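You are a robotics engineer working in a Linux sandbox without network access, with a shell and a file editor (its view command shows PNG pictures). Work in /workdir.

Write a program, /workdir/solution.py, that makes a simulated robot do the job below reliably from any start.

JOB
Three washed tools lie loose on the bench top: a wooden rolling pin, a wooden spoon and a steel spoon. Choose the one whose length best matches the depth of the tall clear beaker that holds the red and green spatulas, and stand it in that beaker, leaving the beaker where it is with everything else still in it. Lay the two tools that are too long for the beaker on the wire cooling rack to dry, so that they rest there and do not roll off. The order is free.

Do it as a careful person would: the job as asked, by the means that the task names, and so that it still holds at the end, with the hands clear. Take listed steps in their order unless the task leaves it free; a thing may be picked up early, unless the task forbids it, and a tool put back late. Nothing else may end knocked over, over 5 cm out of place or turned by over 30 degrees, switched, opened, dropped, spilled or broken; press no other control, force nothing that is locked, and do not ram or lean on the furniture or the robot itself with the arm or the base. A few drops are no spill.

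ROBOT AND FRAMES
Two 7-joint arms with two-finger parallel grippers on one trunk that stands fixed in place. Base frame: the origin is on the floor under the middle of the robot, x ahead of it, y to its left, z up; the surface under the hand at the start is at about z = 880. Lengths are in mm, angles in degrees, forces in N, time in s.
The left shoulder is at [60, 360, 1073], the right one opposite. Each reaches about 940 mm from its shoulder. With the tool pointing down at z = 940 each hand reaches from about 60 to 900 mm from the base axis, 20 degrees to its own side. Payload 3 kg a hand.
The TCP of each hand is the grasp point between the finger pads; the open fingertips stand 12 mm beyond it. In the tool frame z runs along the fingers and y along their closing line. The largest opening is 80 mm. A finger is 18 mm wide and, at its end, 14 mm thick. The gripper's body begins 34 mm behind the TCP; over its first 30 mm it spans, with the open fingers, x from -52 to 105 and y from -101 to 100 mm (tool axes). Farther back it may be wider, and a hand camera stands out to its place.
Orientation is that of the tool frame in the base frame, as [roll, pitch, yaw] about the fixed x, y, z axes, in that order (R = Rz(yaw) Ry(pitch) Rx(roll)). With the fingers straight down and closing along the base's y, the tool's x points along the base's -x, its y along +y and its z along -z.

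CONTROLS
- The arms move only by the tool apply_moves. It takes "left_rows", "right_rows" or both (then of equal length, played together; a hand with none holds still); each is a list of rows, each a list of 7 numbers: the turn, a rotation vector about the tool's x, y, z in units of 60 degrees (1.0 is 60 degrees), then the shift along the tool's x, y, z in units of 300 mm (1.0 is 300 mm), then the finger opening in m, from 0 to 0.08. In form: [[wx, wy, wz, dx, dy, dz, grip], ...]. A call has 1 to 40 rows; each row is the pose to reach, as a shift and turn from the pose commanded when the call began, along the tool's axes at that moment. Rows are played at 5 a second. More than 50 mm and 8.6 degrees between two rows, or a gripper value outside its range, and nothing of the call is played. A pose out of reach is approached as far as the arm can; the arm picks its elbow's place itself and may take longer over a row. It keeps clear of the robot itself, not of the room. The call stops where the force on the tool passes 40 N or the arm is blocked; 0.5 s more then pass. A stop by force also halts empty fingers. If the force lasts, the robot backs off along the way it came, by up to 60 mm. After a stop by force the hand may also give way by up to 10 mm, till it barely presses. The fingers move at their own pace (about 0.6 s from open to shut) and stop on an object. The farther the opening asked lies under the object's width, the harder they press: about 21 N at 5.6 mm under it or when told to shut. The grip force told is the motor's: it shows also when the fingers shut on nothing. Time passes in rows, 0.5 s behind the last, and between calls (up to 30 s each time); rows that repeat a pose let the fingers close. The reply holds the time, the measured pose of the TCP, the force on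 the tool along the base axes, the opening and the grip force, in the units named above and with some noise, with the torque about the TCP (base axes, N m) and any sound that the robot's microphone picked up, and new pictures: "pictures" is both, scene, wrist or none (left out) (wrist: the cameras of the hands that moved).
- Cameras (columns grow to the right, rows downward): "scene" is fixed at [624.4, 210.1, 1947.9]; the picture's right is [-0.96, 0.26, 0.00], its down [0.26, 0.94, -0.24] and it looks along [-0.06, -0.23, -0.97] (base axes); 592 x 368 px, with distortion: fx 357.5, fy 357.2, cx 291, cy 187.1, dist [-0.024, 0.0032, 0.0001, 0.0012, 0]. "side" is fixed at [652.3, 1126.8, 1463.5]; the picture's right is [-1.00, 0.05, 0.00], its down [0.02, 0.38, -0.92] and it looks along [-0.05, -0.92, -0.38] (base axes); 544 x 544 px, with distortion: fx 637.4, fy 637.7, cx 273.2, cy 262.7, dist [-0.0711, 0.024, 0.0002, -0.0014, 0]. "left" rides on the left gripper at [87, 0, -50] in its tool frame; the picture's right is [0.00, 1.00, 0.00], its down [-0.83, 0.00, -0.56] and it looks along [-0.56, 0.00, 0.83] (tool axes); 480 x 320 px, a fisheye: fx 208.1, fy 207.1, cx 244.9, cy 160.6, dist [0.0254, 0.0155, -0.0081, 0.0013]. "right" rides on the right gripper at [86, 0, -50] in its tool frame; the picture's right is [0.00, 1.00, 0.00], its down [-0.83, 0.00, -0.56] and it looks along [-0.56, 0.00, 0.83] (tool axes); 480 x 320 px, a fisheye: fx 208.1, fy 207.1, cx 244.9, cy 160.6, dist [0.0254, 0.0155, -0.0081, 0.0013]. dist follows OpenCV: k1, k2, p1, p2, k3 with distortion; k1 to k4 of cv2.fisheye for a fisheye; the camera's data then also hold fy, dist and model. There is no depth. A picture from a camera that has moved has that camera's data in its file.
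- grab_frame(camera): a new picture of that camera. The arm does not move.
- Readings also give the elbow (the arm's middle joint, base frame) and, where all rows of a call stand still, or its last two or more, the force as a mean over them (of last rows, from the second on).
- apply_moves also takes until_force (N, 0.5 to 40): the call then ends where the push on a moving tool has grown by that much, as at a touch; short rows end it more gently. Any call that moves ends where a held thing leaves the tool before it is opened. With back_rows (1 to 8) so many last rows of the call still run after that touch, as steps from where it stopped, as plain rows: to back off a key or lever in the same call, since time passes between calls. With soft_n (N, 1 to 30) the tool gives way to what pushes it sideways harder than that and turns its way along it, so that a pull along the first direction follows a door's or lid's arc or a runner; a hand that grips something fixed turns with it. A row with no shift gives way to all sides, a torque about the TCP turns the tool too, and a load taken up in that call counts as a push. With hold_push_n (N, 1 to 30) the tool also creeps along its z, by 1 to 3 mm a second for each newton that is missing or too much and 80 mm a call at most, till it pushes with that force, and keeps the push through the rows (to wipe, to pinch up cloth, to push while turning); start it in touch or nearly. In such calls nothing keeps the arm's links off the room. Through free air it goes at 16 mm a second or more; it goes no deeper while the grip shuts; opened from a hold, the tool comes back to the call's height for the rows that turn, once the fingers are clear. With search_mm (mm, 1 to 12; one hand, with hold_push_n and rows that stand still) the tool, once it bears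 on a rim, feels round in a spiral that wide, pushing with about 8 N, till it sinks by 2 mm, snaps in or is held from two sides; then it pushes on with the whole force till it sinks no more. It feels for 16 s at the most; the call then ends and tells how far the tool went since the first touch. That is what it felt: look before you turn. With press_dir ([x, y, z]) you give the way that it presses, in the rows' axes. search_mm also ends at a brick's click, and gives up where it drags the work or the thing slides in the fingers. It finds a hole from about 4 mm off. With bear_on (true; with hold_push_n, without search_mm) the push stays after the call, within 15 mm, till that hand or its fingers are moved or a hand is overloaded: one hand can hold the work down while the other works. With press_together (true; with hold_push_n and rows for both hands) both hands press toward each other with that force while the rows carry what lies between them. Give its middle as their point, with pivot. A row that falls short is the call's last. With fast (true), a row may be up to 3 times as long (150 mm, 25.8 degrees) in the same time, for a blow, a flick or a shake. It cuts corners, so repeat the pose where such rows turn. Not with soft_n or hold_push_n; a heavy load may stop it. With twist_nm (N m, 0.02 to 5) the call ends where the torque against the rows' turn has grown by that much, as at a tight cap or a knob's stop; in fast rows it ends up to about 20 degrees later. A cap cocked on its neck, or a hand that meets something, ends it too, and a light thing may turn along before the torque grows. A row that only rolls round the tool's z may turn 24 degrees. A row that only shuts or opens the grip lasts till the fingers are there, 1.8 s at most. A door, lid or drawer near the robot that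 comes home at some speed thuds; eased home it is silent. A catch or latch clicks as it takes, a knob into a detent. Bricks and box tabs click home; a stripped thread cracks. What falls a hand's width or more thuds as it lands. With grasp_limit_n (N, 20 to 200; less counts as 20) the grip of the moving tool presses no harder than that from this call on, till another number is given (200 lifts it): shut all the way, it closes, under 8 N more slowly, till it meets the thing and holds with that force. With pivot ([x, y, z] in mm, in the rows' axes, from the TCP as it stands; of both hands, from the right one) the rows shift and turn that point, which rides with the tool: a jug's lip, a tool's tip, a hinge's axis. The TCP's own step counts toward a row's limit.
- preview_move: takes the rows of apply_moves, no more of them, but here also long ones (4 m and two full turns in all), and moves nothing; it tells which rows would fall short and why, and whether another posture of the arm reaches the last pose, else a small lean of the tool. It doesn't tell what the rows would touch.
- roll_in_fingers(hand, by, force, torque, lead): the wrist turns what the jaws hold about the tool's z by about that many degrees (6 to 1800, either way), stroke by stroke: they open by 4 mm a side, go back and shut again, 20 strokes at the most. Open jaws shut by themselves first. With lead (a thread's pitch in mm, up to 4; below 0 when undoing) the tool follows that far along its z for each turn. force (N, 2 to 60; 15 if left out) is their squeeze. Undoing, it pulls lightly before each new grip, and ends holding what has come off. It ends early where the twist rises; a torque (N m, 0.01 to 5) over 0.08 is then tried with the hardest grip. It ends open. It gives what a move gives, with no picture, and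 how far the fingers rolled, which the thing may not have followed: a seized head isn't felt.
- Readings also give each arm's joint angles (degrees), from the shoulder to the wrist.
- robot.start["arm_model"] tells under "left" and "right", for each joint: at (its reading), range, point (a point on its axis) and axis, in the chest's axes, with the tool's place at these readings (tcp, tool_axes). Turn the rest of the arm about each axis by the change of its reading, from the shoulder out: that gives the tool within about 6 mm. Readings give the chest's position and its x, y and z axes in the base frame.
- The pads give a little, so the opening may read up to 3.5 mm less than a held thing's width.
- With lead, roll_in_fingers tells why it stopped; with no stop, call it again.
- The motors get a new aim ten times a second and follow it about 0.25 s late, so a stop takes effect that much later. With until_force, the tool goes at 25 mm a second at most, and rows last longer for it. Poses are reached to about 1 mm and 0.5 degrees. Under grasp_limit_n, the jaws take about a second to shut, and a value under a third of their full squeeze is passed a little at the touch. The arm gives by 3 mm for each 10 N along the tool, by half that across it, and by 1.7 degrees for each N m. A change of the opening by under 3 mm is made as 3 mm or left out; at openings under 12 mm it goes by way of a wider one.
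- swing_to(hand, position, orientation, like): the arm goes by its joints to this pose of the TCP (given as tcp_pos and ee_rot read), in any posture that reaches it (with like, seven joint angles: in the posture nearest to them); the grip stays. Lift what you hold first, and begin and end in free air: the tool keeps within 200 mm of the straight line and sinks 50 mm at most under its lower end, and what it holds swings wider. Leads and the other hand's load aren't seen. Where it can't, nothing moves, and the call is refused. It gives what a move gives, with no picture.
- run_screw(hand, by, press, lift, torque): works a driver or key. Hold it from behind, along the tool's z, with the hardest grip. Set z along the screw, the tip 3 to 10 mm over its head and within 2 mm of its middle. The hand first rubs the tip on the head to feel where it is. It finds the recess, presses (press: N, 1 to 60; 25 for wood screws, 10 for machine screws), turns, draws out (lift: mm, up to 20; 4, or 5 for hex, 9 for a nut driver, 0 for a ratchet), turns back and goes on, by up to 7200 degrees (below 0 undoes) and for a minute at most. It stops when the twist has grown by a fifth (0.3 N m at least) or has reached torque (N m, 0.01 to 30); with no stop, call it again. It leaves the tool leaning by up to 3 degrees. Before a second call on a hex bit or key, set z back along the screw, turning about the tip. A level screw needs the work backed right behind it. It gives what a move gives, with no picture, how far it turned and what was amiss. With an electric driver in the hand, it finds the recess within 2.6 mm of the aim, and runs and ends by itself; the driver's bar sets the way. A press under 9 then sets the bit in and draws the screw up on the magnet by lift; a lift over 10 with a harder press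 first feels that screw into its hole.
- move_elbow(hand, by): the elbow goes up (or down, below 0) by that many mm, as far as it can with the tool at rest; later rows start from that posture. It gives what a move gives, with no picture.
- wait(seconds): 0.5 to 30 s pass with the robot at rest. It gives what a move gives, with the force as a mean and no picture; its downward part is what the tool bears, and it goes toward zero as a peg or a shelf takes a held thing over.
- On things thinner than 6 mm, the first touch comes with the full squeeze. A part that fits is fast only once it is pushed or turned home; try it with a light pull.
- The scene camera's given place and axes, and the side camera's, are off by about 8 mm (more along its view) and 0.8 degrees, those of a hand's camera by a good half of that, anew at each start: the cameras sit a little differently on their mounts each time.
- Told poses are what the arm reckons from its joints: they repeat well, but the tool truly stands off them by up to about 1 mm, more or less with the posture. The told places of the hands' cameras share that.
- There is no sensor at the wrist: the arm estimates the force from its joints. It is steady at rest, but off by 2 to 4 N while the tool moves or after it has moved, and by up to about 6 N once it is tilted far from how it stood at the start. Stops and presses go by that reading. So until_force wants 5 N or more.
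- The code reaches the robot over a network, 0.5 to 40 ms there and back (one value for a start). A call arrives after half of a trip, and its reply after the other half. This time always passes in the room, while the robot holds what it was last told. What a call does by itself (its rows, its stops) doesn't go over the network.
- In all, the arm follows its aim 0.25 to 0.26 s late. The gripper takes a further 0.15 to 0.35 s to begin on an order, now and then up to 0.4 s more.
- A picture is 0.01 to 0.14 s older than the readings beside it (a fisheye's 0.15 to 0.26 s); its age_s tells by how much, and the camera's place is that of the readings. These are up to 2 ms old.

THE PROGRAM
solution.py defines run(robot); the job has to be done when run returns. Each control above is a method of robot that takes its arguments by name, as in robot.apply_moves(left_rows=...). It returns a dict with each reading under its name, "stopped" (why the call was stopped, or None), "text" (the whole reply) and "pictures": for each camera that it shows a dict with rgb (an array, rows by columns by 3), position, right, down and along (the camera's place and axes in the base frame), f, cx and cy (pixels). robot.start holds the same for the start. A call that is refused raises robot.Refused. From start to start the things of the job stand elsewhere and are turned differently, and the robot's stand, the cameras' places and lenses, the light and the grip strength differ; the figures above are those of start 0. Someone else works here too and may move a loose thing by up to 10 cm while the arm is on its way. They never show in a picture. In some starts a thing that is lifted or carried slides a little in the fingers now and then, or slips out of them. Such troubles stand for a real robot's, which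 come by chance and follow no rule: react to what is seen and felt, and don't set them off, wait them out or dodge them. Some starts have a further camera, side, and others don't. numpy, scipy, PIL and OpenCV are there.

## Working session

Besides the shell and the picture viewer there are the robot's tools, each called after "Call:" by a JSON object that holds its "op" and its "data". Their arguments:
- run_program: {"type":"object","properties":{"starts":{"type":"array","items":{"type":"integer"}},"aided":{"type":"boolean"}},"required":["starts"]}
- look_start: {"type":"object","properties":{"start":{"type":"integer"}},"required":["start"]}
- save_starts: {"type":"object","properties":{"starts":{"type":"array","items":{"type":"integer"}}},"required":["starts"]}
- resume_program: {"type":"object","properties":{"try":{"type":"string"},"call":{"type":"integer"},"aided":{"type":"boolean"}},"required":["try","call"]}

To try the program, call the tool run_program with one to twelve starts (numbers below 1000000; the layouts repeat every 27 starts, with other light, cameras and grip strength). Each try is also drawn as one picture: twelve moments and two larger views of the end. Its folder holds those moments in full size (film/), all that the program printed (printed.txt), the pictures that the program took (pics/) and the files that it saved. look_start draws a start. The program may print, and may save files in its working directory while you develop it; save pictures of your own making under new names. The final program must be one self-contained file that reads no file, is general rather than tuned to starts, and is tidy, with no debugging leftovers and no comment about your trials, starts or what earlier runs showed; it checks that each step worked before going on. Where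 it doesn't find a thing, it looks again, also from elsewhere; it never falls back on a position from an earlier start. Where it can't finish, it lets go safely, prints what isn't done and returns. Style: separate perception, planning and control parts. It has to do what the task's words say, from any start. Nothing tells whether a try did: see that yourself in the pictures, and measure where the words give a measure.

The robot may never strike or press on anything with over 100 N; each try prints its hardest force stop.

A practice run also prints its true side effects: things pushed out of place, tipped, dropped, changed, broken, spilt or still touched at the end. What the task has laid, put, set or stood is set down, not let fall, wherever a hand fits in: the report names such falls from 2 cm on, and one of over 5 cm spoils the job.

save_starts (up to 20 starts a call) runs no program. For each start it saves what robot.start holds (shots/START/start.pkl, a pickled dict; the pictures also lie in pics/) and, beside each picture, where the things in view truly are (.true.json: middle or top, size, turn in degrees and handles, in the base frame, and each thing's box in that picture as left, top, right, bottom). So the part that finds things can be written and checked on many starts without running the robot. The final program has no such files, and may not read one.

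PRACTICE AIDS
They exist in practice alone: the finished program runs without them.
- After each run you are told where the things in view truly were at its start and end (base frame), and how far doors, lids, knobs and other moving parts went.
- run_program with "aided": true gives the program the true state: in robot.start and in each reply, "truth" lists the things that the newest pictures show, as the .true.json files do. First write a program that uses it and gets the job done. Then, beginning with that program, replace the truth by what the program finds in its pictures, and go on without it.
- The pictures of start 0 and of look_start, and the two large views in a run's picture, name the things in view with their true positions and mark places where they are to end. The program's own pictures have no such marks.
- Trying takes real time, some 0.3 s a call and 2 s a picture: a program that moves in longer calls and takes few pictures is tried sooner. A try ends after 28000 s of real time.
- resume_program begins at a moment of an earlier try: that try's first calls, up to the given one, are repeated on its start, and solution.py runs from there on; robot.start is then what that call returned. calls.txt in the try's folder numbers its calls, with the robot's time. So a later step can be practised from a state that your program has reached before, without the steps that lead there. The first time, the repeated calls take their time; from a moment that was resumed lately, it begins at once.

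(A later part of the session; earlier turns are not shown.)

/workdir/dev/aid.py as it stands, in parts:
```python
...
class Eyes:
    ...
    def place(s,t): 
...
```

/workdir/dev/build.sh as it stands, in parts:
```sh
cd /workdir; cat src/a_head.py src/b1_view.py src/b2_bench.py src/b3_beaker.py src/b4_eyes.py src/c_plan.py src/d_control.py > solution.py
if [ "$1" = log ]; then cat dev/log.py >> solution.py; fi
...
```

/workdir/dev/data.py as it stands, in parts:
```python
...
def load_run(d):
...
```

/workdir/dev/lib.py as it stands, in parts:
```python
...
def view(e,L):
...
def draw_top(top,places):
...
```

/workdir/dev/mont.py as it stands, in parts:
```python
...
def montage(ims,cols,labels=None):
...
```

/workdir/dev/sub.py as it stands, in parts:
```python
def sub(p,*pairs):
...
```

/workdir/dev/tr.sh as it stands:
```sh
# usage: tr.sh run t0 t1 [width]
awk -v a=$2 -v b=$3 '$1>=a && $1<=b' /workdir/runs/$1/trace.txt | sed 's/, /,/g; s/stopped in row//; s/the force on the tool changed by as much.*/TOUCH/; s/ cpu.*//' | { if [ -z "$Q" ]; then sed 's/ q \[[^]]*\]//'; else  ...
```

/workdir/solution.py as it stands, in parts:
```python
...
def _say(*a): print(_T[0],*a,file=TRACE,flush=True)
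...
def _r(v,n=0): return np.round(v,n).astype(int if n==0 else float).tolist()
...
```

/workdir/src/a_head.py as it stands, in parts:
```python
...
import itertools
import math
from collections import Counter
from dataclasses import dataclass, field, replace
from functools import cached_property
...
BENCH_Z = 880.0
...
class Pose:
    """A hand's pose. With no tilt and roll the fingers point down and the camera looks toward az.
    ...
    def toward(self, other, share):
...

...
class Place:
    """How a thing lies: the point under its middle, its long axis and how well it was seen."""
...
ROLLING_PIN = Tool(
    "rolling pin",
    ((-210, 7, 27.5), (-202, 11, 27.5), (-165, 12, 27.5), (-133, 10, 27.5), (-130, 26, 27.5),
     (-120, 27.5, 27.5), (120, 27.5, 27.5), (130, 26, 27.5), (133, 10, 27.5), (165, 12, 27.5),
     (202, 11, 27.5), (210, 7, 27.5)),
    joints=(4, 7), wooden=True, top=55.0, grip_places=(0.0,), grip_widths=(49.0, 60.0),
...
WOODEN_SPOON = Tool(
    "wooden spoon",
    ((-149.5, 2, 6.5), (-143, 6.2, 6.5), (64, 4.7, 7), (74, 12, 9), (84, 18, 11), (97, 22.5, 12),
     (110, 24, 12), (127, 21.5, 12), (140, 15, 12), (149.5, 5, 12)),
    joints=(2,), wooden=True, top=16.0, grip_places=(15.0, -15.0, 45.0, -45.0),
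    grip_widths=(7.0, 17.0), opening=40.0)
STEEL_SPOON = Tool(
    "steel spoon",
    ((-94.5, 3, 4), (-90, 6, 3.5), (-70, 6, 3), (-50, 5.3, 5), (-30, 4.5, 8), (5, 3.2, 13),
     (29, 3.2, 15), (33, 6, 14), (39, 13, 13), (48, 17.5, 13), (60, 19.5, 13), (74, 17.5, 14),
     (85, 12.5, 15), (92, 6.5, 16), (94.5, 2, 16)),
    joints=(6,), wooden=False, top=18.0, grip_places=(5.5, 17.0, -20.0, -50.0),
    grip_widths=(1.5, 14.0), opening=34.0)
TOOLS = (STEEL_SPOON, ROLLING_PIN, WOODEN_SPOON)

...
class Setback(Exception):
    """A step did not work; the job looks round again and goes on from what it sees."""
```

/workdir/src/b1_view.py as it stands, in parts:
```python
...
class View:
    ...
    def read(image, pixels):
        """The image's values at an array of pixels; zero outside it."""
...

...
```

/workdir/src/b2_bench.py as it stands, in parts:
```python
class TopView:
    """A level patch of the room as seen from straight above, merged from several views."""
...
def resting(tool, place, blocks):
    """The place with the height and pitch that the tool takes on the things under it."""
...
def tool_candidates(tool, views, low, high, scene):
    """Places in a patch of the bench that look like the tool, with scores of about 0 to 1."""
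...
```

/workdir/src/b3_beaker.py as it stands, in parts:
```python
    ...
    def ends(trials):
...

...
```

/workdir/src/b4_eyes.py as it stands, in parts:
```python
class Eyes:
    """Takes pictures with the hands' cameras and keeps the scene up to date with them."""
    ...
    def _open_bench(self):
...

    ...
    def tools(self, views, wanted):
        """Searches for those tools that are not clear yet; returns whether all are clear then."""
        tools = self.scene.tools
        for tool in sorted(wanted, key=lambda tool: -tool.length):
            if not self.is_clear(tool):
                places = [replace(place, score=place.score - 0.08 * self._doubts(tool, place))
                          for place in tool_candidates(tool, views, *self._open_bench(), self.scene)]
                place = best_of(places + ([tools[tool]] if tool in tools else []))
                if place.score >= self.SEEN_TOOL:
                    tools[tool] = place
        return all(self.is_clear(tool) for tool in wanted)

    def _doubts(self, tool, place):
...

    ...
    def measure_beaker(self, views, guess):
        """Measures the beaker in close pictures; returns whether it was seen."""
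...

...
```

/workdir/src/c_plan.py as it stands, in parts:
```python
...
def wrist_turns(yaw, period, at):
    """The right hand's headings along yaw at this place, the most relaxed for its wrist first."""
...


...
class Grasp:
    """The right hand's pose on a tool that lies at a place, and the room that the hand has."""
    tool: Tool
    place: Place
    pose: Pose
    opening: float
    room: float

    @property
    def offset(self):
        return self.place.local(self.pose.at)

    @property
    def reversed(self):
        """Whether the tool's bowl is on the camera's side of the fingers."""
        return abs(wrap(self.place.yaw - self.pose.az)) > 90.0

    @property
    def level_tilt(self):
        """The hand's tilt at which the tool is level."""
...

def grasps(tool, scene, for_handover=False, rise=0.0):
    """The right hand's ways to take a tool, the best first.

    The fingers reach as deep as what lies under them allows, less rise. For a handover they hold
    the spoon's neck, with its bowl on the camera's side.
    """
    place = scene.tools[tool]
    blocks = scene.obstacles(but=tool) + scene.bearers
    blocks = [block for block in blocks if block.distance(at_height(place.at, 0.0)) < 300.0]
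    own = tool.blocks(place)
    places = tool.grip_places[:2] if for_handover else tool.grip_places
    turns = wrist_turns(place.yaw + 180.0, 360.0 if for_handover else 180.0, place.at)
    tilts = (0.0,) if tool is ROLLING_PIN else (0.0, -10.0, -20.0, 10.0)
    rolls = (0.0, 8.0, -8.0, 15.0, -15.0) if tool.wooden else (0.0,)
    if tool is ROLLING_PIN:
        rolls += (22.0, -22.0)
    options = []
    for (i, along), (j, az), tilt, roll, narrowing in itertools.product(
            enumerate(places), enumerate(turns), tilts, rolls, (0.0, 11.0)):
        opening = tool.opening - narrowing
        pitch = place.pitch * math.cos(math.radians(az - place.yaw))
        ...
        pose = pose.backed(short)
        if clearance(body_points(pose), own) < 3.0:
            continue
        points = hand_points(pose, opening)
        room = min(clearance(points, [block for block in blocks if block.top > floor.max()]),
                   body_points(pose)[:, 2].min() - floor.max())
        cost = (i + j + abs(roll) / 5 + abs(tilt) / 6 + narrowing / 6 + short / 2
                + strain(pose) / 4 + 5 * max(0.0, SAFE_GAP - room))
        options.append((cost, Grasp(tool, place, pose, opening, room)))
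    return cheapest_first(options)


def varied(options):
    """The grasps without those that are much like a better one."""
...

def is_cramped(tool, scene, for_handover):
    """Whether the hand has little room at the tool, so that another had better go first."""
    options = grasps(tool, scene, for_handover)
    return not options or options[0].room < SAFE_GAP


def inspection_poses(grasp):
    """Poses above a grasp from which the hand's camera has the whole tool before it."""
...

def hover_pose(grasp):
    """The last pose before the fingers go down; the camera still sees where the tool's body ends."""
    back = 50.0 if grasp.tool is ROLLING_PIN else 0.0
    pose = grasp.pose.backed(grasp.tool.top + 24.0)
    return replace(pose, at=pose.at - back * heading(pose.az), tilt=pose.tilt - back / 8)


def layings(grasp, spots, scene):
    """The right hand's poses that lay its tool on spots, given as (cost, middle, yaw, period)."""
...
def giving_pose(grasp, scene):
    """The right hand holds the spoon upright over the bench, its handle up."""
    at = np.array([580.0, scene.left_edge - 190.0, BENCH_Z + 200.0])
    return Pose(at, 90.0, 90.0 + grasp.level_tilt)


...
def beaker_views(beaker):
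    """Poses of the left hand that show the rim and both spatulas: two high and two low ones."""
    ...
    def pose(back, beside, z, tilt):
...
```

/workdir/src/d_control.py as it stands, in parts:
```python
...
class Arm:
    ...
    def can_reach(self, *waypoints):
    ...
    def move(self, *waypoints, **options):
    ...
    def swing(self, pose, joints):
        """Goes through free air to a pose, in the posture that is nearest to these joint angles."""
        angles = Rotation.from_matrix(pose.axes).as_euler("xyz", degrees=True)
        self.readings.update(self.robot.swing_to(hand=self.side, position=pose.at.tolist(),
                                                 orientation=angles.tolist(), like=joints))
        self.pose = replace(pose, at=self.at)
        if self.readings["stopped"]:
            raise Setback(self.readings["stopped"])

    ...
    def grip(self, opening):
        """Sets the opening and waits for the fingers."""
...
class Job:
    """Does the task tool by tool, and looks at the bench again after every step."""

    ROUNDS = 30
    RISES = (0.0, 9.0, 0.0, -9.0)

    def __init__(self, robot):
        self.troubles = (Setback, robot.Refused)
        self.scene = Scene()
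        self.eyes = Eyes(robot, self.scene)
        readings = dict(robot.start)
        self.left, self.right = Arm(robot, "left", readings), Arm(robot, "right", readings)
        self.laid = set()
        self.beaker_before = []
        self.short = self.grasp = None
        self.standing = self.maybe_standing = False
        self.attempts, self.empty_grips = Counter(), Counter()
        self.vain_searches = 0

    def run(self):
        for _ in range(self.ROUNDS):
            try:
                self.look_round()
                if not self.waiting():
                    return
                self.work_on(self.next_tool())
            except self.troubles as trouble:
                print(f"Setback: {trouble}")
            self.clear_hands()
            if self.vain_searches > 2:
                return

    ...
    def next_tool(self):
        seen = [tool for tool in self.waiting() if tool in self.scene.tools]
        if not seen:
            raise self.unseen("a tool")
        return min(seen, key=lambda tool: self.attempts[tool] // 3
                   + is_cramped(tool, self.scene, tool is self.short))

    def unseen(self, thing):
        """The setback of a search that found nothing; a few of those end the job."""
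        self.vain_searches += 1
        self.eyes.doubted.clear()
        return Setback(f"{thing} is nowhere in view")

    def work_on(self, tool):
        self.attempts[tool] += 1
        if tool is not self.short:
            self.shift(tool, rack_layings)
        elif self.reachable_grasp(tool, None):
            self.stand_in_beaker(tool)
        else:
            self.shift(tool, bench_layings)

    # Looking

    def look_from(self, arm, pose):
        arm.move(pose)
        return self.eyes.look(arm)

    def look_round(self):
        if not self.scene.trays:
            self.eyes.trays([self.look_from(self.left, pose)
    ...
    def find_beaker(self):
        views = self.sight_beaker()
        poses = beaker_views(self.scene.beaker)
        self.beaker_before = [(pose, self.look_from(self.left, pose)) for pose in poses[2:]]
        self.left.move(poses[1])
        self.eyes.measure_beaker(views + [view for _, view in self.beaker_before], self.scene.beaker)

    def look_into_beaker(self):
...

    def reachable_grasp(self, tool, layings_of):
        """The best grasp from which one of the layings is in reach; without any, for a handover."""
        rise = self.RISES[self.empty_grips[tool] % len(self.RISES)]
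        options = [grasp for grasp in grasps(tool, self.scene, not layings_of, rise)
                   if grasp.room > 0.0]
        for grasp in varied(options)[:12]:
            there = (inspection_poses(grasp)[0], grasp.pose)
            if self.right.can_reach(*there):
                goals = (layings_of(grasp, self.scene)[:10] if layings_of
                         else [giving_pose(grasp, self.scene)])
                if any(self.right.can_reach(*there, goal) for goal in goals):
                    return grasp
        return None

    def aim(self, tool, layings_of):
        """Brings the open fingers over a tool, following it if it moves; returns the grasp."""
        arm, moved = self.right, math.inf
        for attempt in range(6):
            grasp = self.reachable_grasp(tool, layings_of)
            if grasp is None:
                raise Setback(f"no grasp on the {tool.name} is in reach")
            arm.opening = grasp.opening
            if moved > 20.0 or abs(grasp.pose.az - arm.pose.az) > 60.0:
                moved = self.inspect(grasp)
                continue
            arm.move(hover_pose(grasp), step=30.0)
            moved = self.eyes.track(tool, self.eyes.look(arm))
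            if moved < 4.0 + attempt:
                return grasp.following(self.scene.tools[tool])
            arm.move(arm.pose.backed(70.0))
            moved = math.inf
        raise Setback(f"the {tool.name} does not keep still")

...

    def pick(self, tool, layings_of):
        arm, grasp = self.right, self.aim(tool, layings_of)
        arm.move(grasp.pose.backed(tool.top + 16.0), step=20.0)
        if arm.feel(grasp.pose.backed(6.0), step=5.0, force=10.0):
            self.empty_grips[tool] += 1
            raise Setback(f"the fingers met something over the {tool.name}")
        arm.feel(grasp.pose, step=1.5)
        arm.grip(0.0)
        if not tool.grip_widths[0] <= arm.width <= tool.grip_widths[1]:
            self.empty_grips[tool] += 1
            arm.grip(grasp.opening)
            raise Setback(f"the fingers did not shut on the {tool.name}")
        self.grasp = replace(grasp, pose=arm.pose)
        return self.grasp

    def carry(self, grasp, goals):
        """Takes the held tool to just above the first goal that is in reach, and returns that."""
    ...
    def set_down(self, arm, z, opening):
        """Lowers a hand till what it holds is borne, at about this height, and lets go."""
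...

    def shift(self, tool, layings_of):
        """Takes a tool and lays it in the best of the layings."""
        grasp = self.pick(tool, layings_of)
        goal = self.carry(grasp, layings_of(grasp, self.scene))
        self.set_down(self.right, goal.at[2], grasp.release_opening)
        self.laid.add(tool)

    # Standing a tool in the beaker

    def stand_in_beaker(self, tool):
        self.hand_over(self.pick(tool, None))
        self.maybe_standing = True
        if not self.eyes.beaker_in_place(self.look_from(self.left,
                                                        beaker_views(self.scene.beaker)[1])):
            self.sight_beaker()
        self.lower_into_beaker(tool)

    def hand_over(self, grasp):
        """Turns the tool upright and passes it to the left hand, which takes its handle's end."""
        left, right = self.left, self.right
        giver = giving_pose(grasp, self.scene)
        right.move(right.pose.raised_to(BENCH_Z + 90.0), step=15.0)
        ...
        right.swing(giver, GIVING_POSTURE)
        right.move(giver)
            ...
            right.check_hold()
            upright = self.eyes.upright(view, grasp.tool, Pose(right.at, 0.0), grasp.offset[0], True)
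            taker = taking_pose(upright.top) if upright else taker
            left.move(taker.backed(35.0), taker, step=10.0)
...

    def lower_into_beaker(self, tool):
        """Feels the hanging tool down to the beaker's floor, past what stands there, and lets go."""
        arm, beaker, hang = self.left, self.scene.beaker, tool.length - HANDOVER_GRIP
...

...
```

```bash
cd /workdir && sh dev/tr.sh 015_start9 0 400 150 | grep -v '^[0-9.]* [LX] ' | sed -n 1,75p; ls runs/015_start9 runs/015_start9/film | head -40
```

```text
2.5 M look_round l [560,360,1270] 0 10 0 e [0,0,0] F [3,-1,-1] w 80.2 
4.5 M look_round l [560,480,1270] 0 10 0 e [0,0,0] F [3,0,-1] w 80.2 
4.5 E trays edge 14
6.7 M sight_beaker l [560,224,1270] 0 10 0 e [0,0,0] F [1,0,0] w 80.2 
6.7 E spot_beaker [935,201,1052] az 35 s 0.56
8.9 M sight_beaker l [765,192,1202] 3 45 0 e [0,0,0] F [-1,-1,-2] w 80.2 
10.9 M sight_beaker l [820,121,1217] 35 42 0 e [0,0,0] F [0,-1,0] w 80.2 
10.9 E measure_beaker True [941.2,201.8,1050.8] r 54.9 az 34.4 s 0.64 err [1.2,-1.2]
12.5 M find_beaker l [838,131,1101] 34 55 0 e [0,1,0] F [0,-3,0] w 80.2 
14.1 M find_beaker l [823,182,1096] 9 57 0 e [0,0,0] F [-1,-3,0] w 80.2 
15.9 M find_beaker l [826,123,1216] 34 42 0 e [0,0,0] F [0,-2,1] w 80.2 
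15.9 E measure_beaker True [940.3,201.5,1051.9] r 54.9 az 34.3 s 0.56 err [0.3,-1.5]
18.4 M survey l [560,224,1270] 0 10 0 e [0,0,1] F [2,0,0] w 80.2 
20.2 M survey r [335,-276,1260] 0 -4 0 e [0,0,0] F [-1,-1,-1] w 80.2 
23.4 M survey r [680,-276,1230] 0 2 0 e [0,1,-1] F [0,-1,0] w 80.2 
23.4 E rack True [832,-221,880] yaw 91 p 0 s 0.32 err [0.9,-7.6,0.5]
23.4 E tools False rol [541,-561,880] yaw 7 p 0 s 0.81 err [2.1,1.8,0.5] | woo [398,-163,880] yaw 80 p 0 s 0.93 err [-5.3,5.0,-0.4] | ste [566,-135,88
42.5 M survey r [520,-286,1170] 0 -8 0 e [0,0,0] F [0,-1,0] w 80.2 
42.5 E rack True [832,-223,880] yaw 90 p 0 s 0.33 err [3.0,-7.6,0.0]
42.5 E tools True rol [541,-561,880] yaw 7 p 0 s 0.81 err [2.1,1.8,0.5] | woo [398,-163,880] yaw 80 p 0 s 0.93 err [-5.3,5.0,-0.4] | ste [570,-133,880
50.0 M inspect r [565,-135,1014] 16 -12 0 e [-1,0,0] F [-1,1,-1] w 33.8 
50.0 E track ste moved 2.7 [571,-132,880] yaw 194 p 0 s 0.76 err [3.5,1.1,-0.0]
52.0 M aim r [566,-133,936] 14 0 0 e [0,0,0] F [0,-1,0] w 33.8 
52.0 E track ste moved 0.8 [571,-131,880] yaw 194 p 0 s 0.72 err [3.2,0.6,-0.3]
53.2 M pick r [565,-133,928] 14 0 0 e [0,0,-1] F [-1,-1,0] w 33.8 
55.1 M pick r [565,-133,900] 14 0 0 e [0,0,0] F [-1,0,0] w 33.8 
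56.6 M pick r [565,-133,894] 14 0 0 e [0,0,1] F [-2,0,0] w 33.8 
58.4 G r 0.0 w 5.7
60.3 M hand_over r [565,-133,970] 14 0 0 e [0,0,0] F [0,0,-1] w 5.7 
63.2 M hand_over r [580,-176,1060] 90 0 0 e [-1,1,0] F [-2,0,-1] w 5.7 
66.1 S r [580,-176,1080] [-4,11,1,126,88,92,-137] w 5.7
67.0 M hand_over r [580,-176,1080] 90 90 0 e [0,0,0] F [2,3,-5] w 5.7 
69.9 M hand_over l [478,-166,1271] 0 52 0 e [0,0,1] F [1,-3,0] w 44.1 
71.2 M hand_over l [537,-166,1195] 0 52 0 e [0,0,0] F [-1,-3,0] w 44.1 
71.2 E upright top [0.0,11.4,101.8] tip [0.0,1.0,-87.2] facing -1 s 0.58
73.4 M hand_over l [580,-164,1163] 0 52 0 e [-1,0,0] F [-1,-2,0] w 44.1 
75.3 G l 0.0 w 2.7
77.1 G r 30.0 w 29.6
78.6 M hand_over r [580,-216,1080] 90 90 0 e [0,0,0] F [2,3,-3] w 29.6 
79.9 M hand_over r [580,-286,1140] 90 90 0 e [1,0,0] F [1,3,-5] w 29.6 
81.1 M stand_in_beaker l [825,123,1217] 34 42 0 e [-169,-198,-36] F [0,-2,0] w 0.0  4 (left hand): the held thing left the tool; the commanded pose is
83.2 M withdraw_left l [611,-84,1230] 10 49 0 e [0,0,0] F [-1,-2,-1] w 0.0 
85.8 M withdraw_left l [560,224,1270] 0 10 0 e [2,1,1] F [2,-1,-1] w 79.8 
90.1 M withdraw_right r [450,-366,1220] 0 -10 0 e [0,-1,0] F [0,0,0] w 29.6 
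92.6 M look_into_beaker l [825,123,1217] 34 42 0 e [0,0,0] F [-2,-2,0] w 79.8 
93.9 M look_into_beaker l [838,131,1101] 34 55 0 e [0,0,0] F [0,-2,0] w 79.8 
93.9 E newcomer False 0.01
95.5 M look_into_beaker l [823,182,1096] 9 57 0 e [1,1,1] F [-2,-1,-1] w 79.8 
95.5 E newcomer False 0.00
97.2 M look_into_beaker l [825,123,1217] 34 42 0 e [0,-1,-1] F [0,-1,2] w 79.8 
99.5 M survey l [560,224,1270] 0 10 0 e [0,0,1] F [1,-1,1] w 79.8 
101.3 M survey r [335,-276,1260] 0 -4 0 e [0,0,0] F [0,1,0] w 80.2 
103.1 S r [335,-276,1260] [7,-45,6,129,5,99,11] w 80.2
105.8 M survey r [680,-276,1230] 0 2 0 e [0,0,0] F [-1,1,-1] w 80.2 
105.8 E rack True [833,-221,880] yaw 90 p 0 s 0.34 err [1.1,-6.6,0.3]
105.8 E tools False rol [540,-562,880] yaw 7 p 0 s 0.81 err [2.9,2.7,0.5] | woo [399,-163,880] yaw 80 p 0 s 0.94 err [-5.1,3.9,-0.3] | ste [191,-345,8
120.2 M survey r [520,-286,1170] 0 -8 0 e [-1,0,0] F [0,1,0] w 80.2 
120.2 E rack True [833,-224,880] yaw 90 p 0 s 0.33 err [4.4,-7.2,-0.3]
120.2 E tools False rol [540,-562,880] yaw 7 p 0 s 0.81 err [2.9,2.7,0.5] | woo [399,-163,880] yaw 80 p 0 s 0.94 err [-5.1,3.9,-0.3] | ste [191,-345,8
127.1 M survey r [340,-426,1180] 0 -6 0 e [1,0,0] F [0,0,-1] w 80.2 
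127.1 E rack True [832,-224,880] yaw 90 p 0 s 0.32 err [4.3,-7.9,-0.4]
127.1 E tools False rol [540,-562,880] yaw 7 p 0 s 0.81 err [2.9,2.7,0.5] | woo [399,-163,880] yaw 80 p 0 s 0.94 err [-5.1,3.9,-0.3] | ste [191,-345,8
135.1 M survey r [330,-126,1170] 0 -6 0 e [1,0,0] F [-1,-2,0] w 80.2 
135.1 E rack True [832,-224,880] yaw 90 p 0 s 0.30 err [4.0,-8.3,-0.5]
135.1 E tools False rol [540,-562,880] yaw 7 p 0 s 0.81 err [2.9,2.7,0.5] | woo [399,-163,880] yaw 80 p 0 s 0.94 err [-5.1,3.9,-0.3] | ste [191,-345,8
145.1 M survey r [680,-426,1160] 0 -4 0 e [-1,-2,-1] F [0,0,0] w 80.2 
145.1 E rack True [832,-224,880] yaw 90 p 0 s 0.33 err [4.2,-7.8,-0.3]
145.1 E tools False rol [540,-562,880] yaw 7 p 0 s 0.81 err [2.9,2.7,0.5] | woo [399,-163,880] yaw 80 p 0 s 0.94 err [-5.1,3.9,-0.3] | ste [191,-345,8
155.7 M survey r [660,-116,1160] 0 -4 0 e [-1,0,1] F [0,-1,0] w 80.2 
155.7 E rack True [833,-223,880] yaw 90 p 0 s 0.34 err [2.8,-7.3,-0.2]
155.7 E tools False rol [540,-562,880] yaw 7 p 0 s 0.81 err [2.9,2.7,0.5] | woo [399,-163,880] yaw 80 p 0 s 0.94 err [-5.1,3.9,-0.3] | ste [191,-345,8
155.7 E tools False rol [540,-562,880] yaw 7 p 0 s 0.81 err [2.9,2.7,0.5] | woo [399,-163,880] yaw 80 p 0 s 0.94 err [-5.1,3.9,-0.3] | ste [191,-345,8
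175.7 M withdraw_right r [450,-366,1220] 0 -10 0 e [1,0,1] F [2,-1,0] w 80.2 
176.6 M survey l [560,224,1270] 0 10 0 e [0,1,0] F [1,-2,0] w 79.8 
178.4 M survey r [335,-276,1260] 0 -4 0 e [0,0,0] F [0,0,1] w 80.2 
runs/015_start9:
calls.txt
film
film.png
log.pkl
pics
printed.txt
solution.py
trace.txt

runs/015_start9/film:
00_0s.png
01_66s.png
02_101s.png
03_212s.png
04_327s.png
05_525s.png
06_751s.png
07_1134s.png
08_1330s.png
09_1668s.png
10_1970s.png
11_2367s.png
```

View /workdir/start0/pics/000_scene.png

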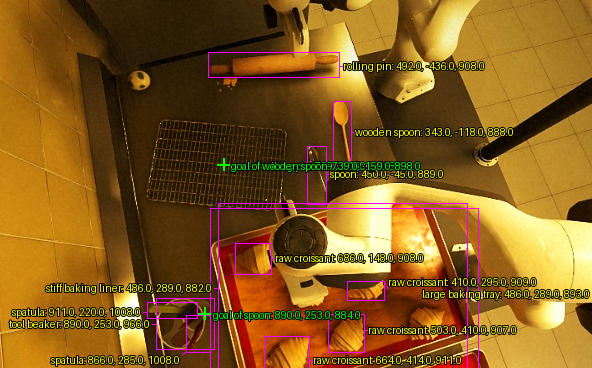

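```bash
cd /workdir && cat dev/elb.py dev/data.py; python3 dev/elb.py 015; for r in 015_start2 015_start4 015_start6 015_start10 015_start11 015_start20; do grep -E "hand_over r .* 90 90 0" runs/$r/trace.txt | head -1 | cut -c1-150; done; sh dev/tr.sh 015_start10 0 400 150 | grep -E "set_down|G r|track rol|carry" | tail -42
```

```text
import sys,glob,re,pickle,numpy as np
sys.path.insert(0,'/workdir/dev'); from kin import Kin
st=pickle.load(open('/workdir/shots/0/start.pkl','rb')); K=Kin(st,'right')
for d in sorted(glob.glob('/workdir/runs/%s_*'%sys.argv[1]),key=lambda d:int(d.split('start')[1])):
    T=open(d+'/trace.txt').read().splitlines()
    edge=[float(l.split()[4]) for l in T if ' E trays' in l][-1]; R=[]
    for l in T:
        w=l.split()
        if w[1]=='M' and w[3]=='r':
            q=np.radians(eval(re.search(r' q (\[.*?\])',l).group(1))); t,Q,P,A=K.fk(q)
            pts=np.vstack([np.linspace(P[3],P[5],12),np.linspace(P[5],t,6)])
            dist=np.hypot(np.maximum(290-pts[:,0],0),np.maximum(pts[:,1]-(edge-755),0))
            R.append((round(dist.min()),w[0],w[2],np.round(P[3]).astype(int).tolist(),round(P[3][2])))
    R.sort(); print(d[-7:],edge,[r[:4] for r in R[:2]],'lowest elbow',min(r[4] for r in R))
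print(np.round(np.degrees(K.lim)).tolist())
import pickle,glob,cv2,numpy as np,os,json
def load_run(d):
    L=pickle.load(open(d+'/log.pkl','rb'))
    fs=[f for f in sorted(glob.glob(d+'/pics/*.png'),key=lambda f:int(os.path.basename(f).split('_')[0])) if not os.path.basename(f).startswith('000')]
    for e,f in zip(L,fs): e['file']=f; e['run']=d
    return L[:len(fs)]
def pic(e):
    p=dict(e['pic']); p['rgb']=cv2.imread(e['file'])[...,::-1].copy(); return p
_start2 117.0 [(247, '339.1', 'hand_over', [170, -366, 1381]), (279, '95.7', 'aim', [31, -377, 1398])] lowest elbow 1248
_start4 167.0 [(199, '146.0', 'pick', [109, -362, 1396]), (199, '147.5', 'pick', [109, -362, 1396])] lowest elbow 1201
_start6 68.0 [(247, '77.2', 'hand_over', [174, -379, 1379]), (294, '141.9', 'pick', [75, -360, 1399])] lowest elbow 1215
_start9 14.0 [(174, '330.8', 'inspect', [117, -381, 1394]), (177, '345.3', 'carry', [179, -415, 1372])] lowest elbow 1193
start10 66.0 [(250, '108.5', 'hand_over', [168, -377, 1381]), (282, '167.2', 'aim', [35, -363, 1399])] lowest elbow 1271
start11 123.0 [(249, '168.0', 'hand_over', [164, -364, 1382]), (273, '44.9', 'aim', [64, -356, 1399])] lowest elbow 1239
start12 167.0 [(214, '140.6', 'inspect', [-59, -356, 1377]), (215, '142.8', 'aim', [-64, -356, 1375])] lowest elbow 1236
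start20 266.0 [(169, '140.4', 'pick', [214, -334, 1360]), (170, '138.9', 'pick', [209, -334, 1362])] lowest elbow 1234
[[-164.0, 164.0], [-99.0, 99.0], [-164.0, 164.0], [6.0, 174.0], [-164.0, 164.0], [-33.0, 179.0], [-209.0, 119.0]]
326.5 M hand_over r [580, -73, 1080] 90 90 0 e [0, 0, 0] q [7, 11, 3, 125, 97, 83, -137] F [1, 2, 2] w 5.7 
68.8 M hand_over r [580, -23, 1080] 90 90 0 e [0, 0, -1] q [8, 13, 8, 123, 101, 77, -138] F [0, 3, 2] w 5.7 
64.5 M hand_over r [580, -122, 1080] 90 90 0 e [0, 0, 0] q [-1, 11, 5, 126, 92, 87, -137] F [-3, 2, -1] w 6.3 
95.7 M hand_over r [580, -124, 1080] 90 90 0 e [0, 0, 0] q [1, 10, 2, 127, 93, 87, -137] F [1, -1, -1] w 5.5 
155.4 M hand_over r [580, -67, 1080] 90 90 0 e [0, 0, 0] q [9, 11, 1, 125, 97, 82, -137] F [0, 0, 2] w 5.6 
59.4 M hand_over r [580, 76, 1080] 90 90 0 e [0, -1, 0] q [18, 18, 9, 115, 107, 69, -137] F [0, 0, -3] w 6.3 
85.9 G r 0.0 w 5.7
105.7 G r 30.0 w 30.6
165.2 E track rol moved 0.4 [454,-357,880] yaw 90 p 0 s 0.82 err [3.6,-0.9,0.2]
167.2 E track rol moved 0.8 [455,-356,880] yaw 90 p 0 s 0.56 err [3.2,-0.1,0.2]
177.5 G r 0.0 w 55.0
179.1 M carry r [455,-357,912] 90 0 0 e [0,0,-2] F [0,-1,-6] w 55.0 
181.8 M carry r [440,-244,912] 90 0 0 e [0,0,2] F [-1,0,-6] w 55.0 
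183.2 M carry r [469,-240,912] 80 0 0 e [0,0,0] F [-1,0,-6] w 55.0 
184.5 M carry r [469,-240,938] 80 0 0 e [0,0,0] F [0,1,-6] w 55.0 
190.7 M carry r [759,-192,938] -19 0 0 e [0,0,0] F [1,0,-6] w 55.0 
192.0 M set_down r [759,-192,930] -19 0 0 e [1,1,8] F [-1,-1,7] w 55.0 
193.0 M set_down r [759,-192,910] -19 0 0 e [1,1,27] F [0,-1,-2] w 55.0  1 (right hand): TOUCH
193.9 M set_down r [760,-191,938] -19 0 0 e [0,0,-1] F [0,0,-4] w 55.0 
195.6 G r 68.0 w 68.0
230.1 G r 0.0 w 10.3
231.6 M carry r [232,-132,903] 96 0 8 e [-1,0,-1] F [0,-1,0] w 10.3 
235.1 M carry r [440,-244,903] 96 0 8 e [1,1,1] F [1,0,0] w 10.3 
238.4 M carry r [440,-244,903] 36 0 11 e [0,0,0] F [0,0,-1] w 10.3 
239.6 M carry r [440,-244,930] 36 0 11 e [0,0,0] F [0,-1,0] w 10.3 
242.7 M carry r [440,-244,930] -19 0 14 e [0,0,0] F [1,-2,-2] w 10.3 
247.2 M carry r [769,-292,930] -19 0 14 e [0,-1,0] F [1,-1,-2] w 10.6 
248.5 M set_down r [769,-292,921] -19 0 14 e [0,0,1] F [1,0,0] w 10.6 
250.2 M set_down r [769,-292,902] -19 0 14 e [0,1,14] F [0,-1,-1] w 10.6  6 (right hand): TOUCH
251.2 M set_down r [770,-291,917] -19 0 14 e [0,0,0] F [0,-2,-2] w 10.6 
252.9 G r 25.0 w 24.4
```

```bash
cd /workdir && Q=1 sh dev/tr.sh 015_start10 165 200 220 | grep -v " X "; head -3 runs/015_start10/calls.txt | cut -c1-300; grep -n -E " (19[0-4])\.[0-9]" runs/015_start10/calls.txt | cut -c1-250 | head; ls runs/015_start10/film
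```

```text
165.2 M inspect r [454,-391,1056] 90 -12 0 e [1,0,0] q [-2,-26,2,148,-13,58,-84] F [0,0,-1] w 80.1 
165.2 L 26 r inspect
165.2 E track rol moved 0.4 [454,-357,880] yaw 90 p 0 s 0.82 err [3.6,-0.9,0.2]
167.2 M aim r [454,-407,986] 90 -6 0 e [0,0,0] q [-2,-19,-3,153,-10,46,-88] F [0,0,-1] w 80.1 
167.2 L 27 r aim
167.2 E track rol moved 0.8 [455,-356,880] yaw 90 p 0 s 0.56 err [3.2,-0.1,0.2]
170.9 M pick r [455,-357,978] 90 0 0 e [0,1,0] q [4,-19,-3,154,-1,45,-88] F [1,-1,0] w 80.1 
174.3 M pick r [455,-357,912] 90 0 0 e [0,0,0] q [4,-9,-4,157,0,33,-90] F [1,0,-1] w 80.1 
175.8 M pick r [455,-357,906] 90 0 0 e [0,0,0] q [4,-8,-4,157,-1,32,-89] F [1,1,-1] w 80.1 
177.5 G r 0.0 w 55.0
179.1 M carry r [455,-357,912] 90 0 0 e [0,0,-2] q [4,-9,-4,157,-1,32,-89] F [0,-1,-6] w 55.0 
181.8 M carry r [440,-244,912] 90 0 0 e [0,0,2] q [12,-9,6,156,2,33,-74] F [-1,0,-6] w 55.0 
183.2 M carry r [469,-240,912] 80 0 0 e [0,0,0] q [10,-4,6,151,1,33,-65] F [-1,0,-6] w 55.0 
184.5 M carry r [469,-240,938] 80 0 0 e [0,0,0] q [10,-8,6,150,1,38,-64] F [0,1,-6] w 55.0 
190.7 M carry r [759,-192,938] -19 0 0 e [0,0,0] q [16,38,-3,83,2,59,31] F [1,0,-6] w 55.0 
192.0 M set_down r [759,-192,930] -19 0 0 e [1,1,8] q [16,38,-3,83,2,59,32] F [-1,-1,7] w 55.0 
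193.0 M set_down r [759,-192,910] -19 0 0 e [1,1,27] q [16,38,-3,83,2,59,32] F [0,-1,-2] w 55.0  1 (right hand): TOUCH
193.9 M set_down r [760,-191,938] -19 0 0 e [0,0,-1] q [16,38,-3,83,2,59,32] F [0,0,-4] w 55.0 
195.6 G r 68.0 w 68.0
197.8 M withdraw_right r [760,-191,1008] -19 0 0 e [0,0,0] q [16,34,-3,78,2,67,32] F [0,-1,-1] w 68.0 
198.9 M withdraw_right r [760,-191,1080] -19 0 0 e [0,1,0] q [16,32,-3,71,2,77,31] F [1,-1,-1] w 68.0 
1 3.0 s apply_moves
2 3.0 s grab_frame
3 5.0 s apply_moves
116:116 190.7 s apply_moves
117:117 192.0 s apply_moves
118:118 193.0 s apply_moves
119:119 193.9 s apply_moves
00_0s.png
01_17s.png
02_46s.png
03_75s.png
04_86s.png
05_104s.png
06_120s.png
07_146s.png
08_171s.png
09_203s.png
10_230s.png
11_264s.png
```

```bash
cd /workdir && python3 - <<'E'
import cv2,sys
sys.path.insert(0,'dev')
from data import *; from mont import montage
L=load_run('/workdir/runs/015_start10')
for i,e in enumerate(L):
    if 160<e['t']<215: print(i,e['tag'],e['t'],e['T'].get('rolling pin'))
a=cv2.imread('runs/015_start10/film/09_203s.png'); print(a.shape)
ims=[cv2.imread(L[i]['file']) for i in (27,29,30)]
cv2.imwrite('/tmp/m.png',montage(ims,3))
E
```

```text
26 inspect 165.2 {'name': 'rolling pin', 'centre': [455.0, -353.0, 908.0], 'size': [420.0, 55.0, 55.0], 'yaw': -90.0, 'tilt': 0, 'foot_top_z': [880.0, 935.0], 'handles': [[455.0, -183.0, 908.0], [455.0, -523.0, 908.0]]}
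27 aim 167.2 {'name': 'rolling pin', 'centre': [455.0, -353.0, 908.0], 'size': [420.0, 55.0, 55.0], 'yaw': -90.0, 'tilt': 0, 'foot_top_z': [880.0, 935.0], 'handles': [[455.0, -183.0, 908.0], [455.0, -523.0, 908.0]]}
28 survey 202.5 {'name': 'rolling pin', 'centre': [763.0, -193.0, 926.0], 'size': [420.0, 55.0, 55.0], 'yaw': 161.0, 'tilt': 0, 'foot_top_z': [898.0, 953.0], 'handles': [[924.0, -248.0, 926.0], [603.0, -137.0, 926.0]]}
29 survey 204.1 {'name': 'rolling pin', 'centre': [763.0, -193.0, 926.0], 'size': [420.0, 55.0, 55.0], 'yaw': 161.0, 'tilt': 0, 'foot_top_z': [898.0, 953.0], 'handles': [[924.0, -248.0, 926.0], [603.0, -137.0, 926.0]]}
30 survey 206.6 {'name': 'rolling pin', 'centre': [763.0, -193.0, 926.0], 'size': [420.0, 55.0, 55.0], 'yaw': 161.0, 'tilt': 0, 'foot_top_z': [898.0, 953.0], 'handles': [[924.0, -248.0, 926.0], [603.0, -137.0, 926.0]]}
(400, 640, 3)
```

View /tmp/m.png

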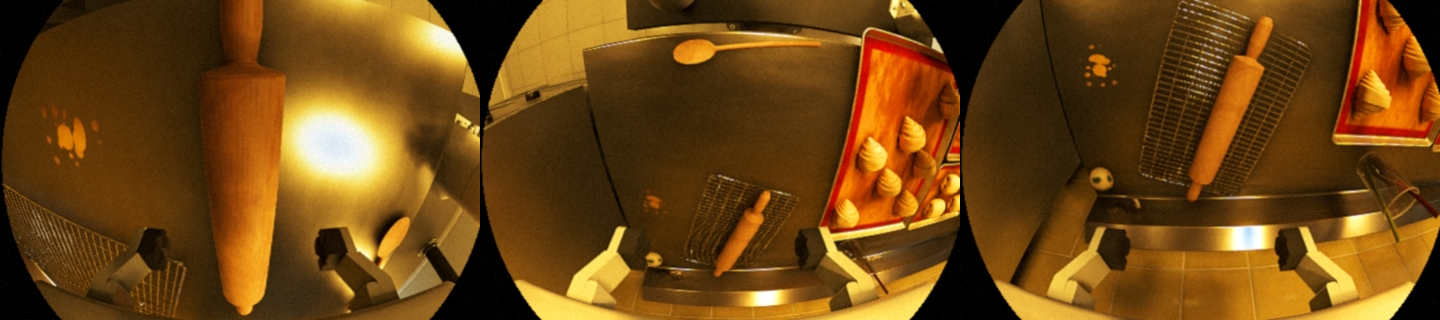

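```bash
cd /workdir && cat > /tmp/t6.py <<'E'
exec(open('/workdir/dev/lib.py').read())
L=load_run('/workdir/runs/015_start10')
v=view(L[30],L)
ims=[]
for z in (880,925):
    top=TopView([v],(500,-600),(1200,300),z,1.5)
    im=draw_top(top,[([(x,-600),(x,-560)],(0,255,0)) for x in (900,950,1000,1050,1100)])
    ims.append(im)
cv2.imwrite('/tmp/m.png',montage(ims,2))
print(L[30]['T']['rack']); print(L[30]['T'].keys())
E
python3 /tmp/t6.py
```

```text
{'name': 'rack', 'top': [758.0, -204.0, 898.0], 'size': [380.0, 240.0], 'yaw': 161.0}
dict_keys(['spoon', 'beaker', 'rolling pin', 'rack', 'wooden spoon', 'raw croissant', 'large baking tray', 'stiff baking liner', 'spatula', 'cooling rack', 'raw chocolate roll', 'tool beaker', 'bowl scraper', 'oven temperature dial'])
```

View /tmp/m.png

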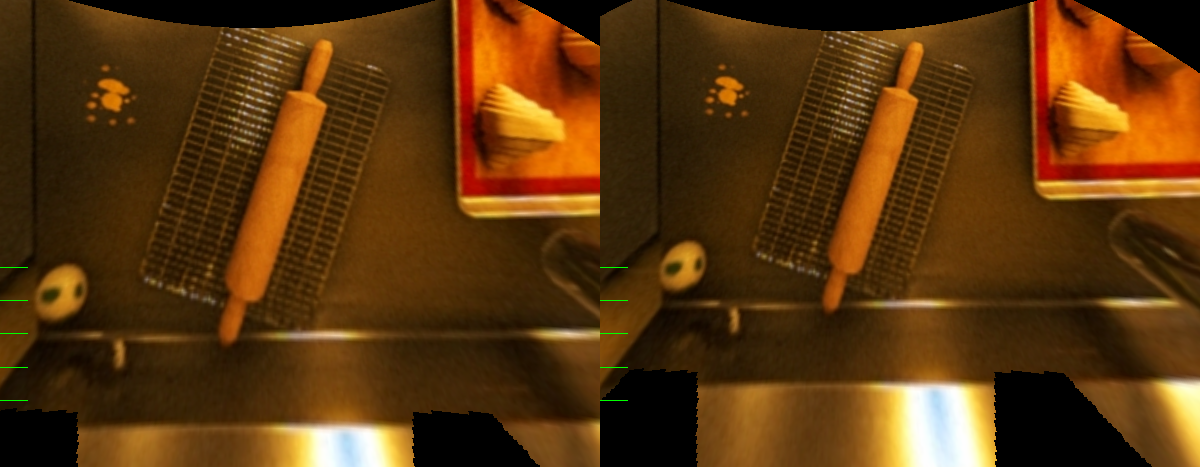

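```bash
cd /workdir && cat dev/sub.py && cp -r src /tmp/src_015 && python3 - <<'E'
import sys; sys.path.insert(0,'dev')
from sub import sub
sub('src/a_head.py',("TOOLS = (STEEL_SPOON, ROLLING_PIN, WOODEN_SPOON)","TOOLS = (ROLLING_PIN, WOODEN_SPOON, STEEL_SPOON)"),
 ("import math\n","import math\nimport warnings\n"))
sub('src/c_plan.py',
 ('''    """The right hand's pose on a tool that lies at a place, and the room that the hand has."""
    tool: Tool
    place: Place
    pose: Pose
    opening: float
    room: float
''','''    """The right hand's pose on a tool that lies at a place, and the room that the hand has.

    layings_of plans where the tool is laid from this grasp; it is None for a handover.
    """
    tool: Tool
    place: Place
    pose: Pose
    opening: float
    room: float
    layings_of: object
'''),
 ('''def grasps(tool, scene, for_handover=False, rise=0.0):
    """The right hand's ways to take a tool, the best first.
''','''def grasps(tool, scene, layings_of, rise=0.0):
    """The right hand's ways to take a tool, the best first.
'''),
 ('''    places = tool.grip_places[:2] if for_handover else tool.grip_places
    turns = wrist_turns(place.yaw + 180.0, 360.0 if for_handover else 180.0, place.at)
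''','''    places = tool.grip_places if layings_of else tool.grip_places[:2]
    turns = wrist_turns(place.yaw + 180.0, 180.0 if layings_of else 360.0, place.at)
'''),
 ("Grasp(tool, place, pose, opening, room)","Grasp(tool, place, pose, opening, room, layings_of)"),
 ('''def is_cramped(tool, scene, for_handover):
    """Whether the hand has little room at the tool, so that another had better go first."""
    options = grasps(tool, scene, for_handover)
''','''def is_cramped(tool, scene):
    """Whether the hand has little room at the tool, so that another had better go first."""
    options = grasps(tool, scene, rack_layings)
'''),
 ('''    """The right hand holds the spoon upright over the bench, its handle up."""
    at = np.array([580.0, scene.left_edge - 190.0, BENCH_Z + 200.0])
''','''    """The right hand holds the spoon upright over the open bench, its handle up."""
    at = np.array([520.0, scene.left_edge - 240.0, BENCH_Z + 200.0])
'''),
 ('''    """The last pose before the fingers go down; the camera still sees where the tool's body ends."""''',
  '''    """The last pose before the fingers go down; the end of the tool's body is still in view."""'''),
)
sub('src/d_control.py',
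 ('''        angles = Rotation.from_matrix(pose.axes).as_euler("xyz", degrees=True)
''','''        with warnings.catch_warnings():
            warnings.simplefilter("ignore")  # a level hand has many sets of angles; any will do
            angles = Rotation.from_matrix(pose.axes).as_euler("xyz", degrees=True)
'''),
 ("    ROUNDS = 30\n","    ROUNDS, PATIENCE = 30, 9\n"),
 ('''        self.attempts, self.empty_grips = Counter(), Counter()
        self.vain_searches = 0
''','''        self.vain_tries, self.empty_grips = Counter(), Counter()
        self.patience = self.PATIENCE
'''),
 ('''        for _ in range(self.ROUNDS):
            try:
''','''        """Goes on till all is done, or till many rounds in a row got no tool into a hand."""
        for _ in range(self.ROUNDS):
            self.patience -= 1
            try:
'''),
 ("            if self.vain_searches > 2:\n","            if self.patience <= 0:\n"),
 ('''        return min(seen, key=lambda tool: self.attempts[tool] // 3
                   + is_cramped(tool, self.scene, tool is self.short))
''','''        return min(seen, key=lambda tool: self.vain_tries[tool] // 2 + is_cramped(tool, self.scene))
'''),
 ("        self.vain_searches += 1\n","        self.patience -= 2\n"),
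 (('    def work_on(self, tool):','    # Looking'),'''    def work_on(self, tool):
        """The short tool is laid on the open bench first if it cannot be taken for a handover."""
        grasp = self.pick(tool, [None, bench_layings] if tool is self.short else [rack_layings])
        if grasp.layings_of:
            self.shift(grasp)
        else:
            self.stand_in_beaker(grasp)

'''),
 ('''        self.eyes.measure_beaker(views + [view for _, view in self.beaker_before], self.scene.beaker)
''','''        views += [view for _, view in self.beaker_before]
        self.eyes.measure_beaker(views, self.scene.beaker)
'''),
 (('    def reachable_grasp(self, tool, layings_of):','            arm.opening = grasp.opening'),'''    def reachable_grasp(self, tool, purposes):
        """The best grasp in reach, for the first purpose that has one; others after vain tries."""
        rise = self.RISES[self.empty_grips[tool] % len(self.RISES)]
        for layings_of in purposes:
            options = varied(grasp for grasp in grasps(tool, self.scene, layings_of, rise)
                             if grasp.room > 0.0)
            for grasp in options[self.vain_tries[tool] // 3:][:12]:
                there = (inspection_poses(grasp)[0], grasp.pose)
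                if self.right.can_reach(*there) and (not layings_of or any(
                        self.right.can_reach(*there, goal)
                        for goal in layings_of(grasp, self.scene)[:10])):
                    return grasp
        raise Setback(f"no grasp on the {tool.name} is in reach")

    def aim(self, tool, purposes):
        """Brings the open fingers over a tool, following it if it moves; returns the grasp."""
        arm, moved = self.right, math.inf
        for attempt in range(6):
            grasp = self.reachable_grasp(tool, purposes)
            purposes = purposes[purposes.index(grasp.layings_of):]
'''),
 ('''    def pick(self, tool, layings_of):
        arm, grasp = self.right, self.aim(tool, layings_of)
''','''    def pick(self, tool, purposes):
        self.vain_tries[tool] += 1
        arm, grasp = self.right, self.aim(tool, purposes)
'''),
 ('''        self.grasp = replace(grasp, pose=arm.pose)
''','''        self.vain_tries[tool], self.patience = 0, self.PATIENCE
        self.grasp = replace(grasp, pose=arm.pose)
'''),
 (('    def shift(self, tool, layings_of):','    # Standing a tool'),'''    def shift(self, grasp):
        """Lays the held tool in the best of its layings."""
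        goal = self.carry(grasp, grasp.layings_of(grasp, self.scene))
        self.set_down(self.right, goal.at[2], grasp.release_opening)
        self.laid.add(grasp.tool)

'''),
 ('''    def stand_in_beaker(self, tool):
        self.hand_over(self.pick(tool, None))
''','''    def stand_in_beaker(self, grasp):
        self.hand_over(grasp)
'''),
 ("        self.lower_into_beaker(tool)\n\n    def hand_over","        self.lower_into_beaker(grasp.tool)\n\n    def hand_over"),
 ('''            upright = self.eyes.upright(view, grasp.tool, Pose(right.at, 0.0), grasp.offset[0], True)
''','''            frame = Pose(right.at, 0.0)
            upright = self.eyes.upright(view, grasp.tool, frame, grasp.offset[0], True)
'''),
 ('''"""Feels the hanging tool down to the beaker's floor, past what stands there, and lets go."""''','''"""Feels the hanging tool down to the beaker's floor, past the spatulas, and lets go."""'''),
)
E
sed -n 195,215p src/d_control.py; awk 'length>100{print FILENAME": "FNR}' src/*.py
```

```text
def sub(p,*pairs):
    s=open(p).read()
    for a,b in pairs:
        if isinstance(a,tuple):
            i=s.index(a[0]); j=s.index(a[1],i) if a[1] else len(s); s=s[:i]+b+s[j:]
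        else:
            assert a in s,(p,a); s=s.replace(a,b)
    open(p,'w').write(s)
            self.eyes.trays([self.look_from(self.left, pose)
                             for pose in rest_poses(self.scene)[:2]])
        if not self.short:
            self.find_beaker()
            self.short = tool_for(self.scene.beaker)
        if self.maybe_standing:
            self.look_into_beaker()
        self.survey()

    def survey(self):
        """Looks over the bench, from more places while the rack or a tool is not seen clearly."""
        wanted = [tool for tool in TOOLS if not (tool is self.short and self.standing)]
        self.scene.tools.clear()
        self.right.opening = 80.0
        views = [self.look_from(self.left, rest_poses(self.scene)[0])]
        for k, pose in enumerate(survey_poses(self.scene)):
            if self.right.try_move(pose) is None and k == 0:
                self.right.keep_posture()
            views.append(self.eyes.look(self.right))
            if k > 0 and self.eyes.rack(views) and self.eyes.tools(views, wanted):
                return
src/b4_eyes.py: 50
```

```bash
cd /workdir && python3 - <<'E'
import sys; sys.path.insert(0,'dev')
from sub import sub
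sub('src/b4_eyes.py',('''                places = [replace(place, score=place.score - 0.08 * self._doubts(tool, place))
                          for place in tool_candidates(tool, views, *self._open_bench(), self.scene)]
''','''                places = tool_candidates(tool, views, *self._open_bench(), self.scene)
                places = [replace(place, score=place.score - 0.08 * self._doubts(tool, place))
                          for place in places]
'''))
E
cat > dev/drop.py <<'E'


DROPS=[0.22,0.45,0.33,0.55,0.4]; _DR={'n':0}; CHEAT=True
def _true_steel(scene):
    t=TRUTH['spoon']; return resting(STEEL_SPOON,Place(np.array([*t['centre'][:2],880.]),t['yaw'],score=1.0),scene.bearers)
_ho=Job.hand_over
def _hand_over(s,g):
    _ho(s,g)
    if DROPS:
        a=s.left; a.move(a.pose.toward(beaker_views(s.scene.beaker)[1],DROPS.pop(0))); a.grip(44.0); _DR['n']+=1
        _say('DROP',_r(a.at)); raise Setback('test drop at %s'%_r(a.at))
Job.hand_over=_hand_over
if CHEAT:
    _tl=Eyes.tools
    def _tools(s,views,wanted):
        if len(s.done)<2: return _tl(s,views,wanted)
        if len(views)<8: return False
        r=_tl(s,views[:3],[t for t in wanted if t.wooden])
        if STEEL_SPOON in wanted: s.scene.tools[STEEL_SPOON]=_true_steel(s.scene); _say('TRUE',TRUTH['spoon'])
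        return True
    Eyes.tools=_tools
    _tk=Eyes.track
    def _track(s,t,v):
        r=_tk(s,t,v)
        if t is STEEL_SPOON and _DR['n']: s.scene.tools[t]=_true_steel(s.scene); return 0.0
        return r
    Eyes.track=_track
    _ji=Job.__init__
    def _init(s,r): _ji(s,r); s.eyes.done=s.laid
    Job.__init__=_init
E
cat > dev/build.sh <<'E'
cd /workdir; cat src/a_head.py src/b1_view.py src/b2_bench.py src/b3_beaker.py src/b4_eyes.py src/c_plan.py src/d_control.py > solution.py
for x in "$@"; do cat dev/$x.py >> solution.py; done
python3 -c "import ast;ast.parse(open('solution.py').read())"; python3 -m pyflakes solution.py 2>/dev/null | head
E
sh dev/build.sh log
```

```text
(no output)
```

```bash
cd /workdir && sh dev/build.sh log drop
```

```text
(no output)
```

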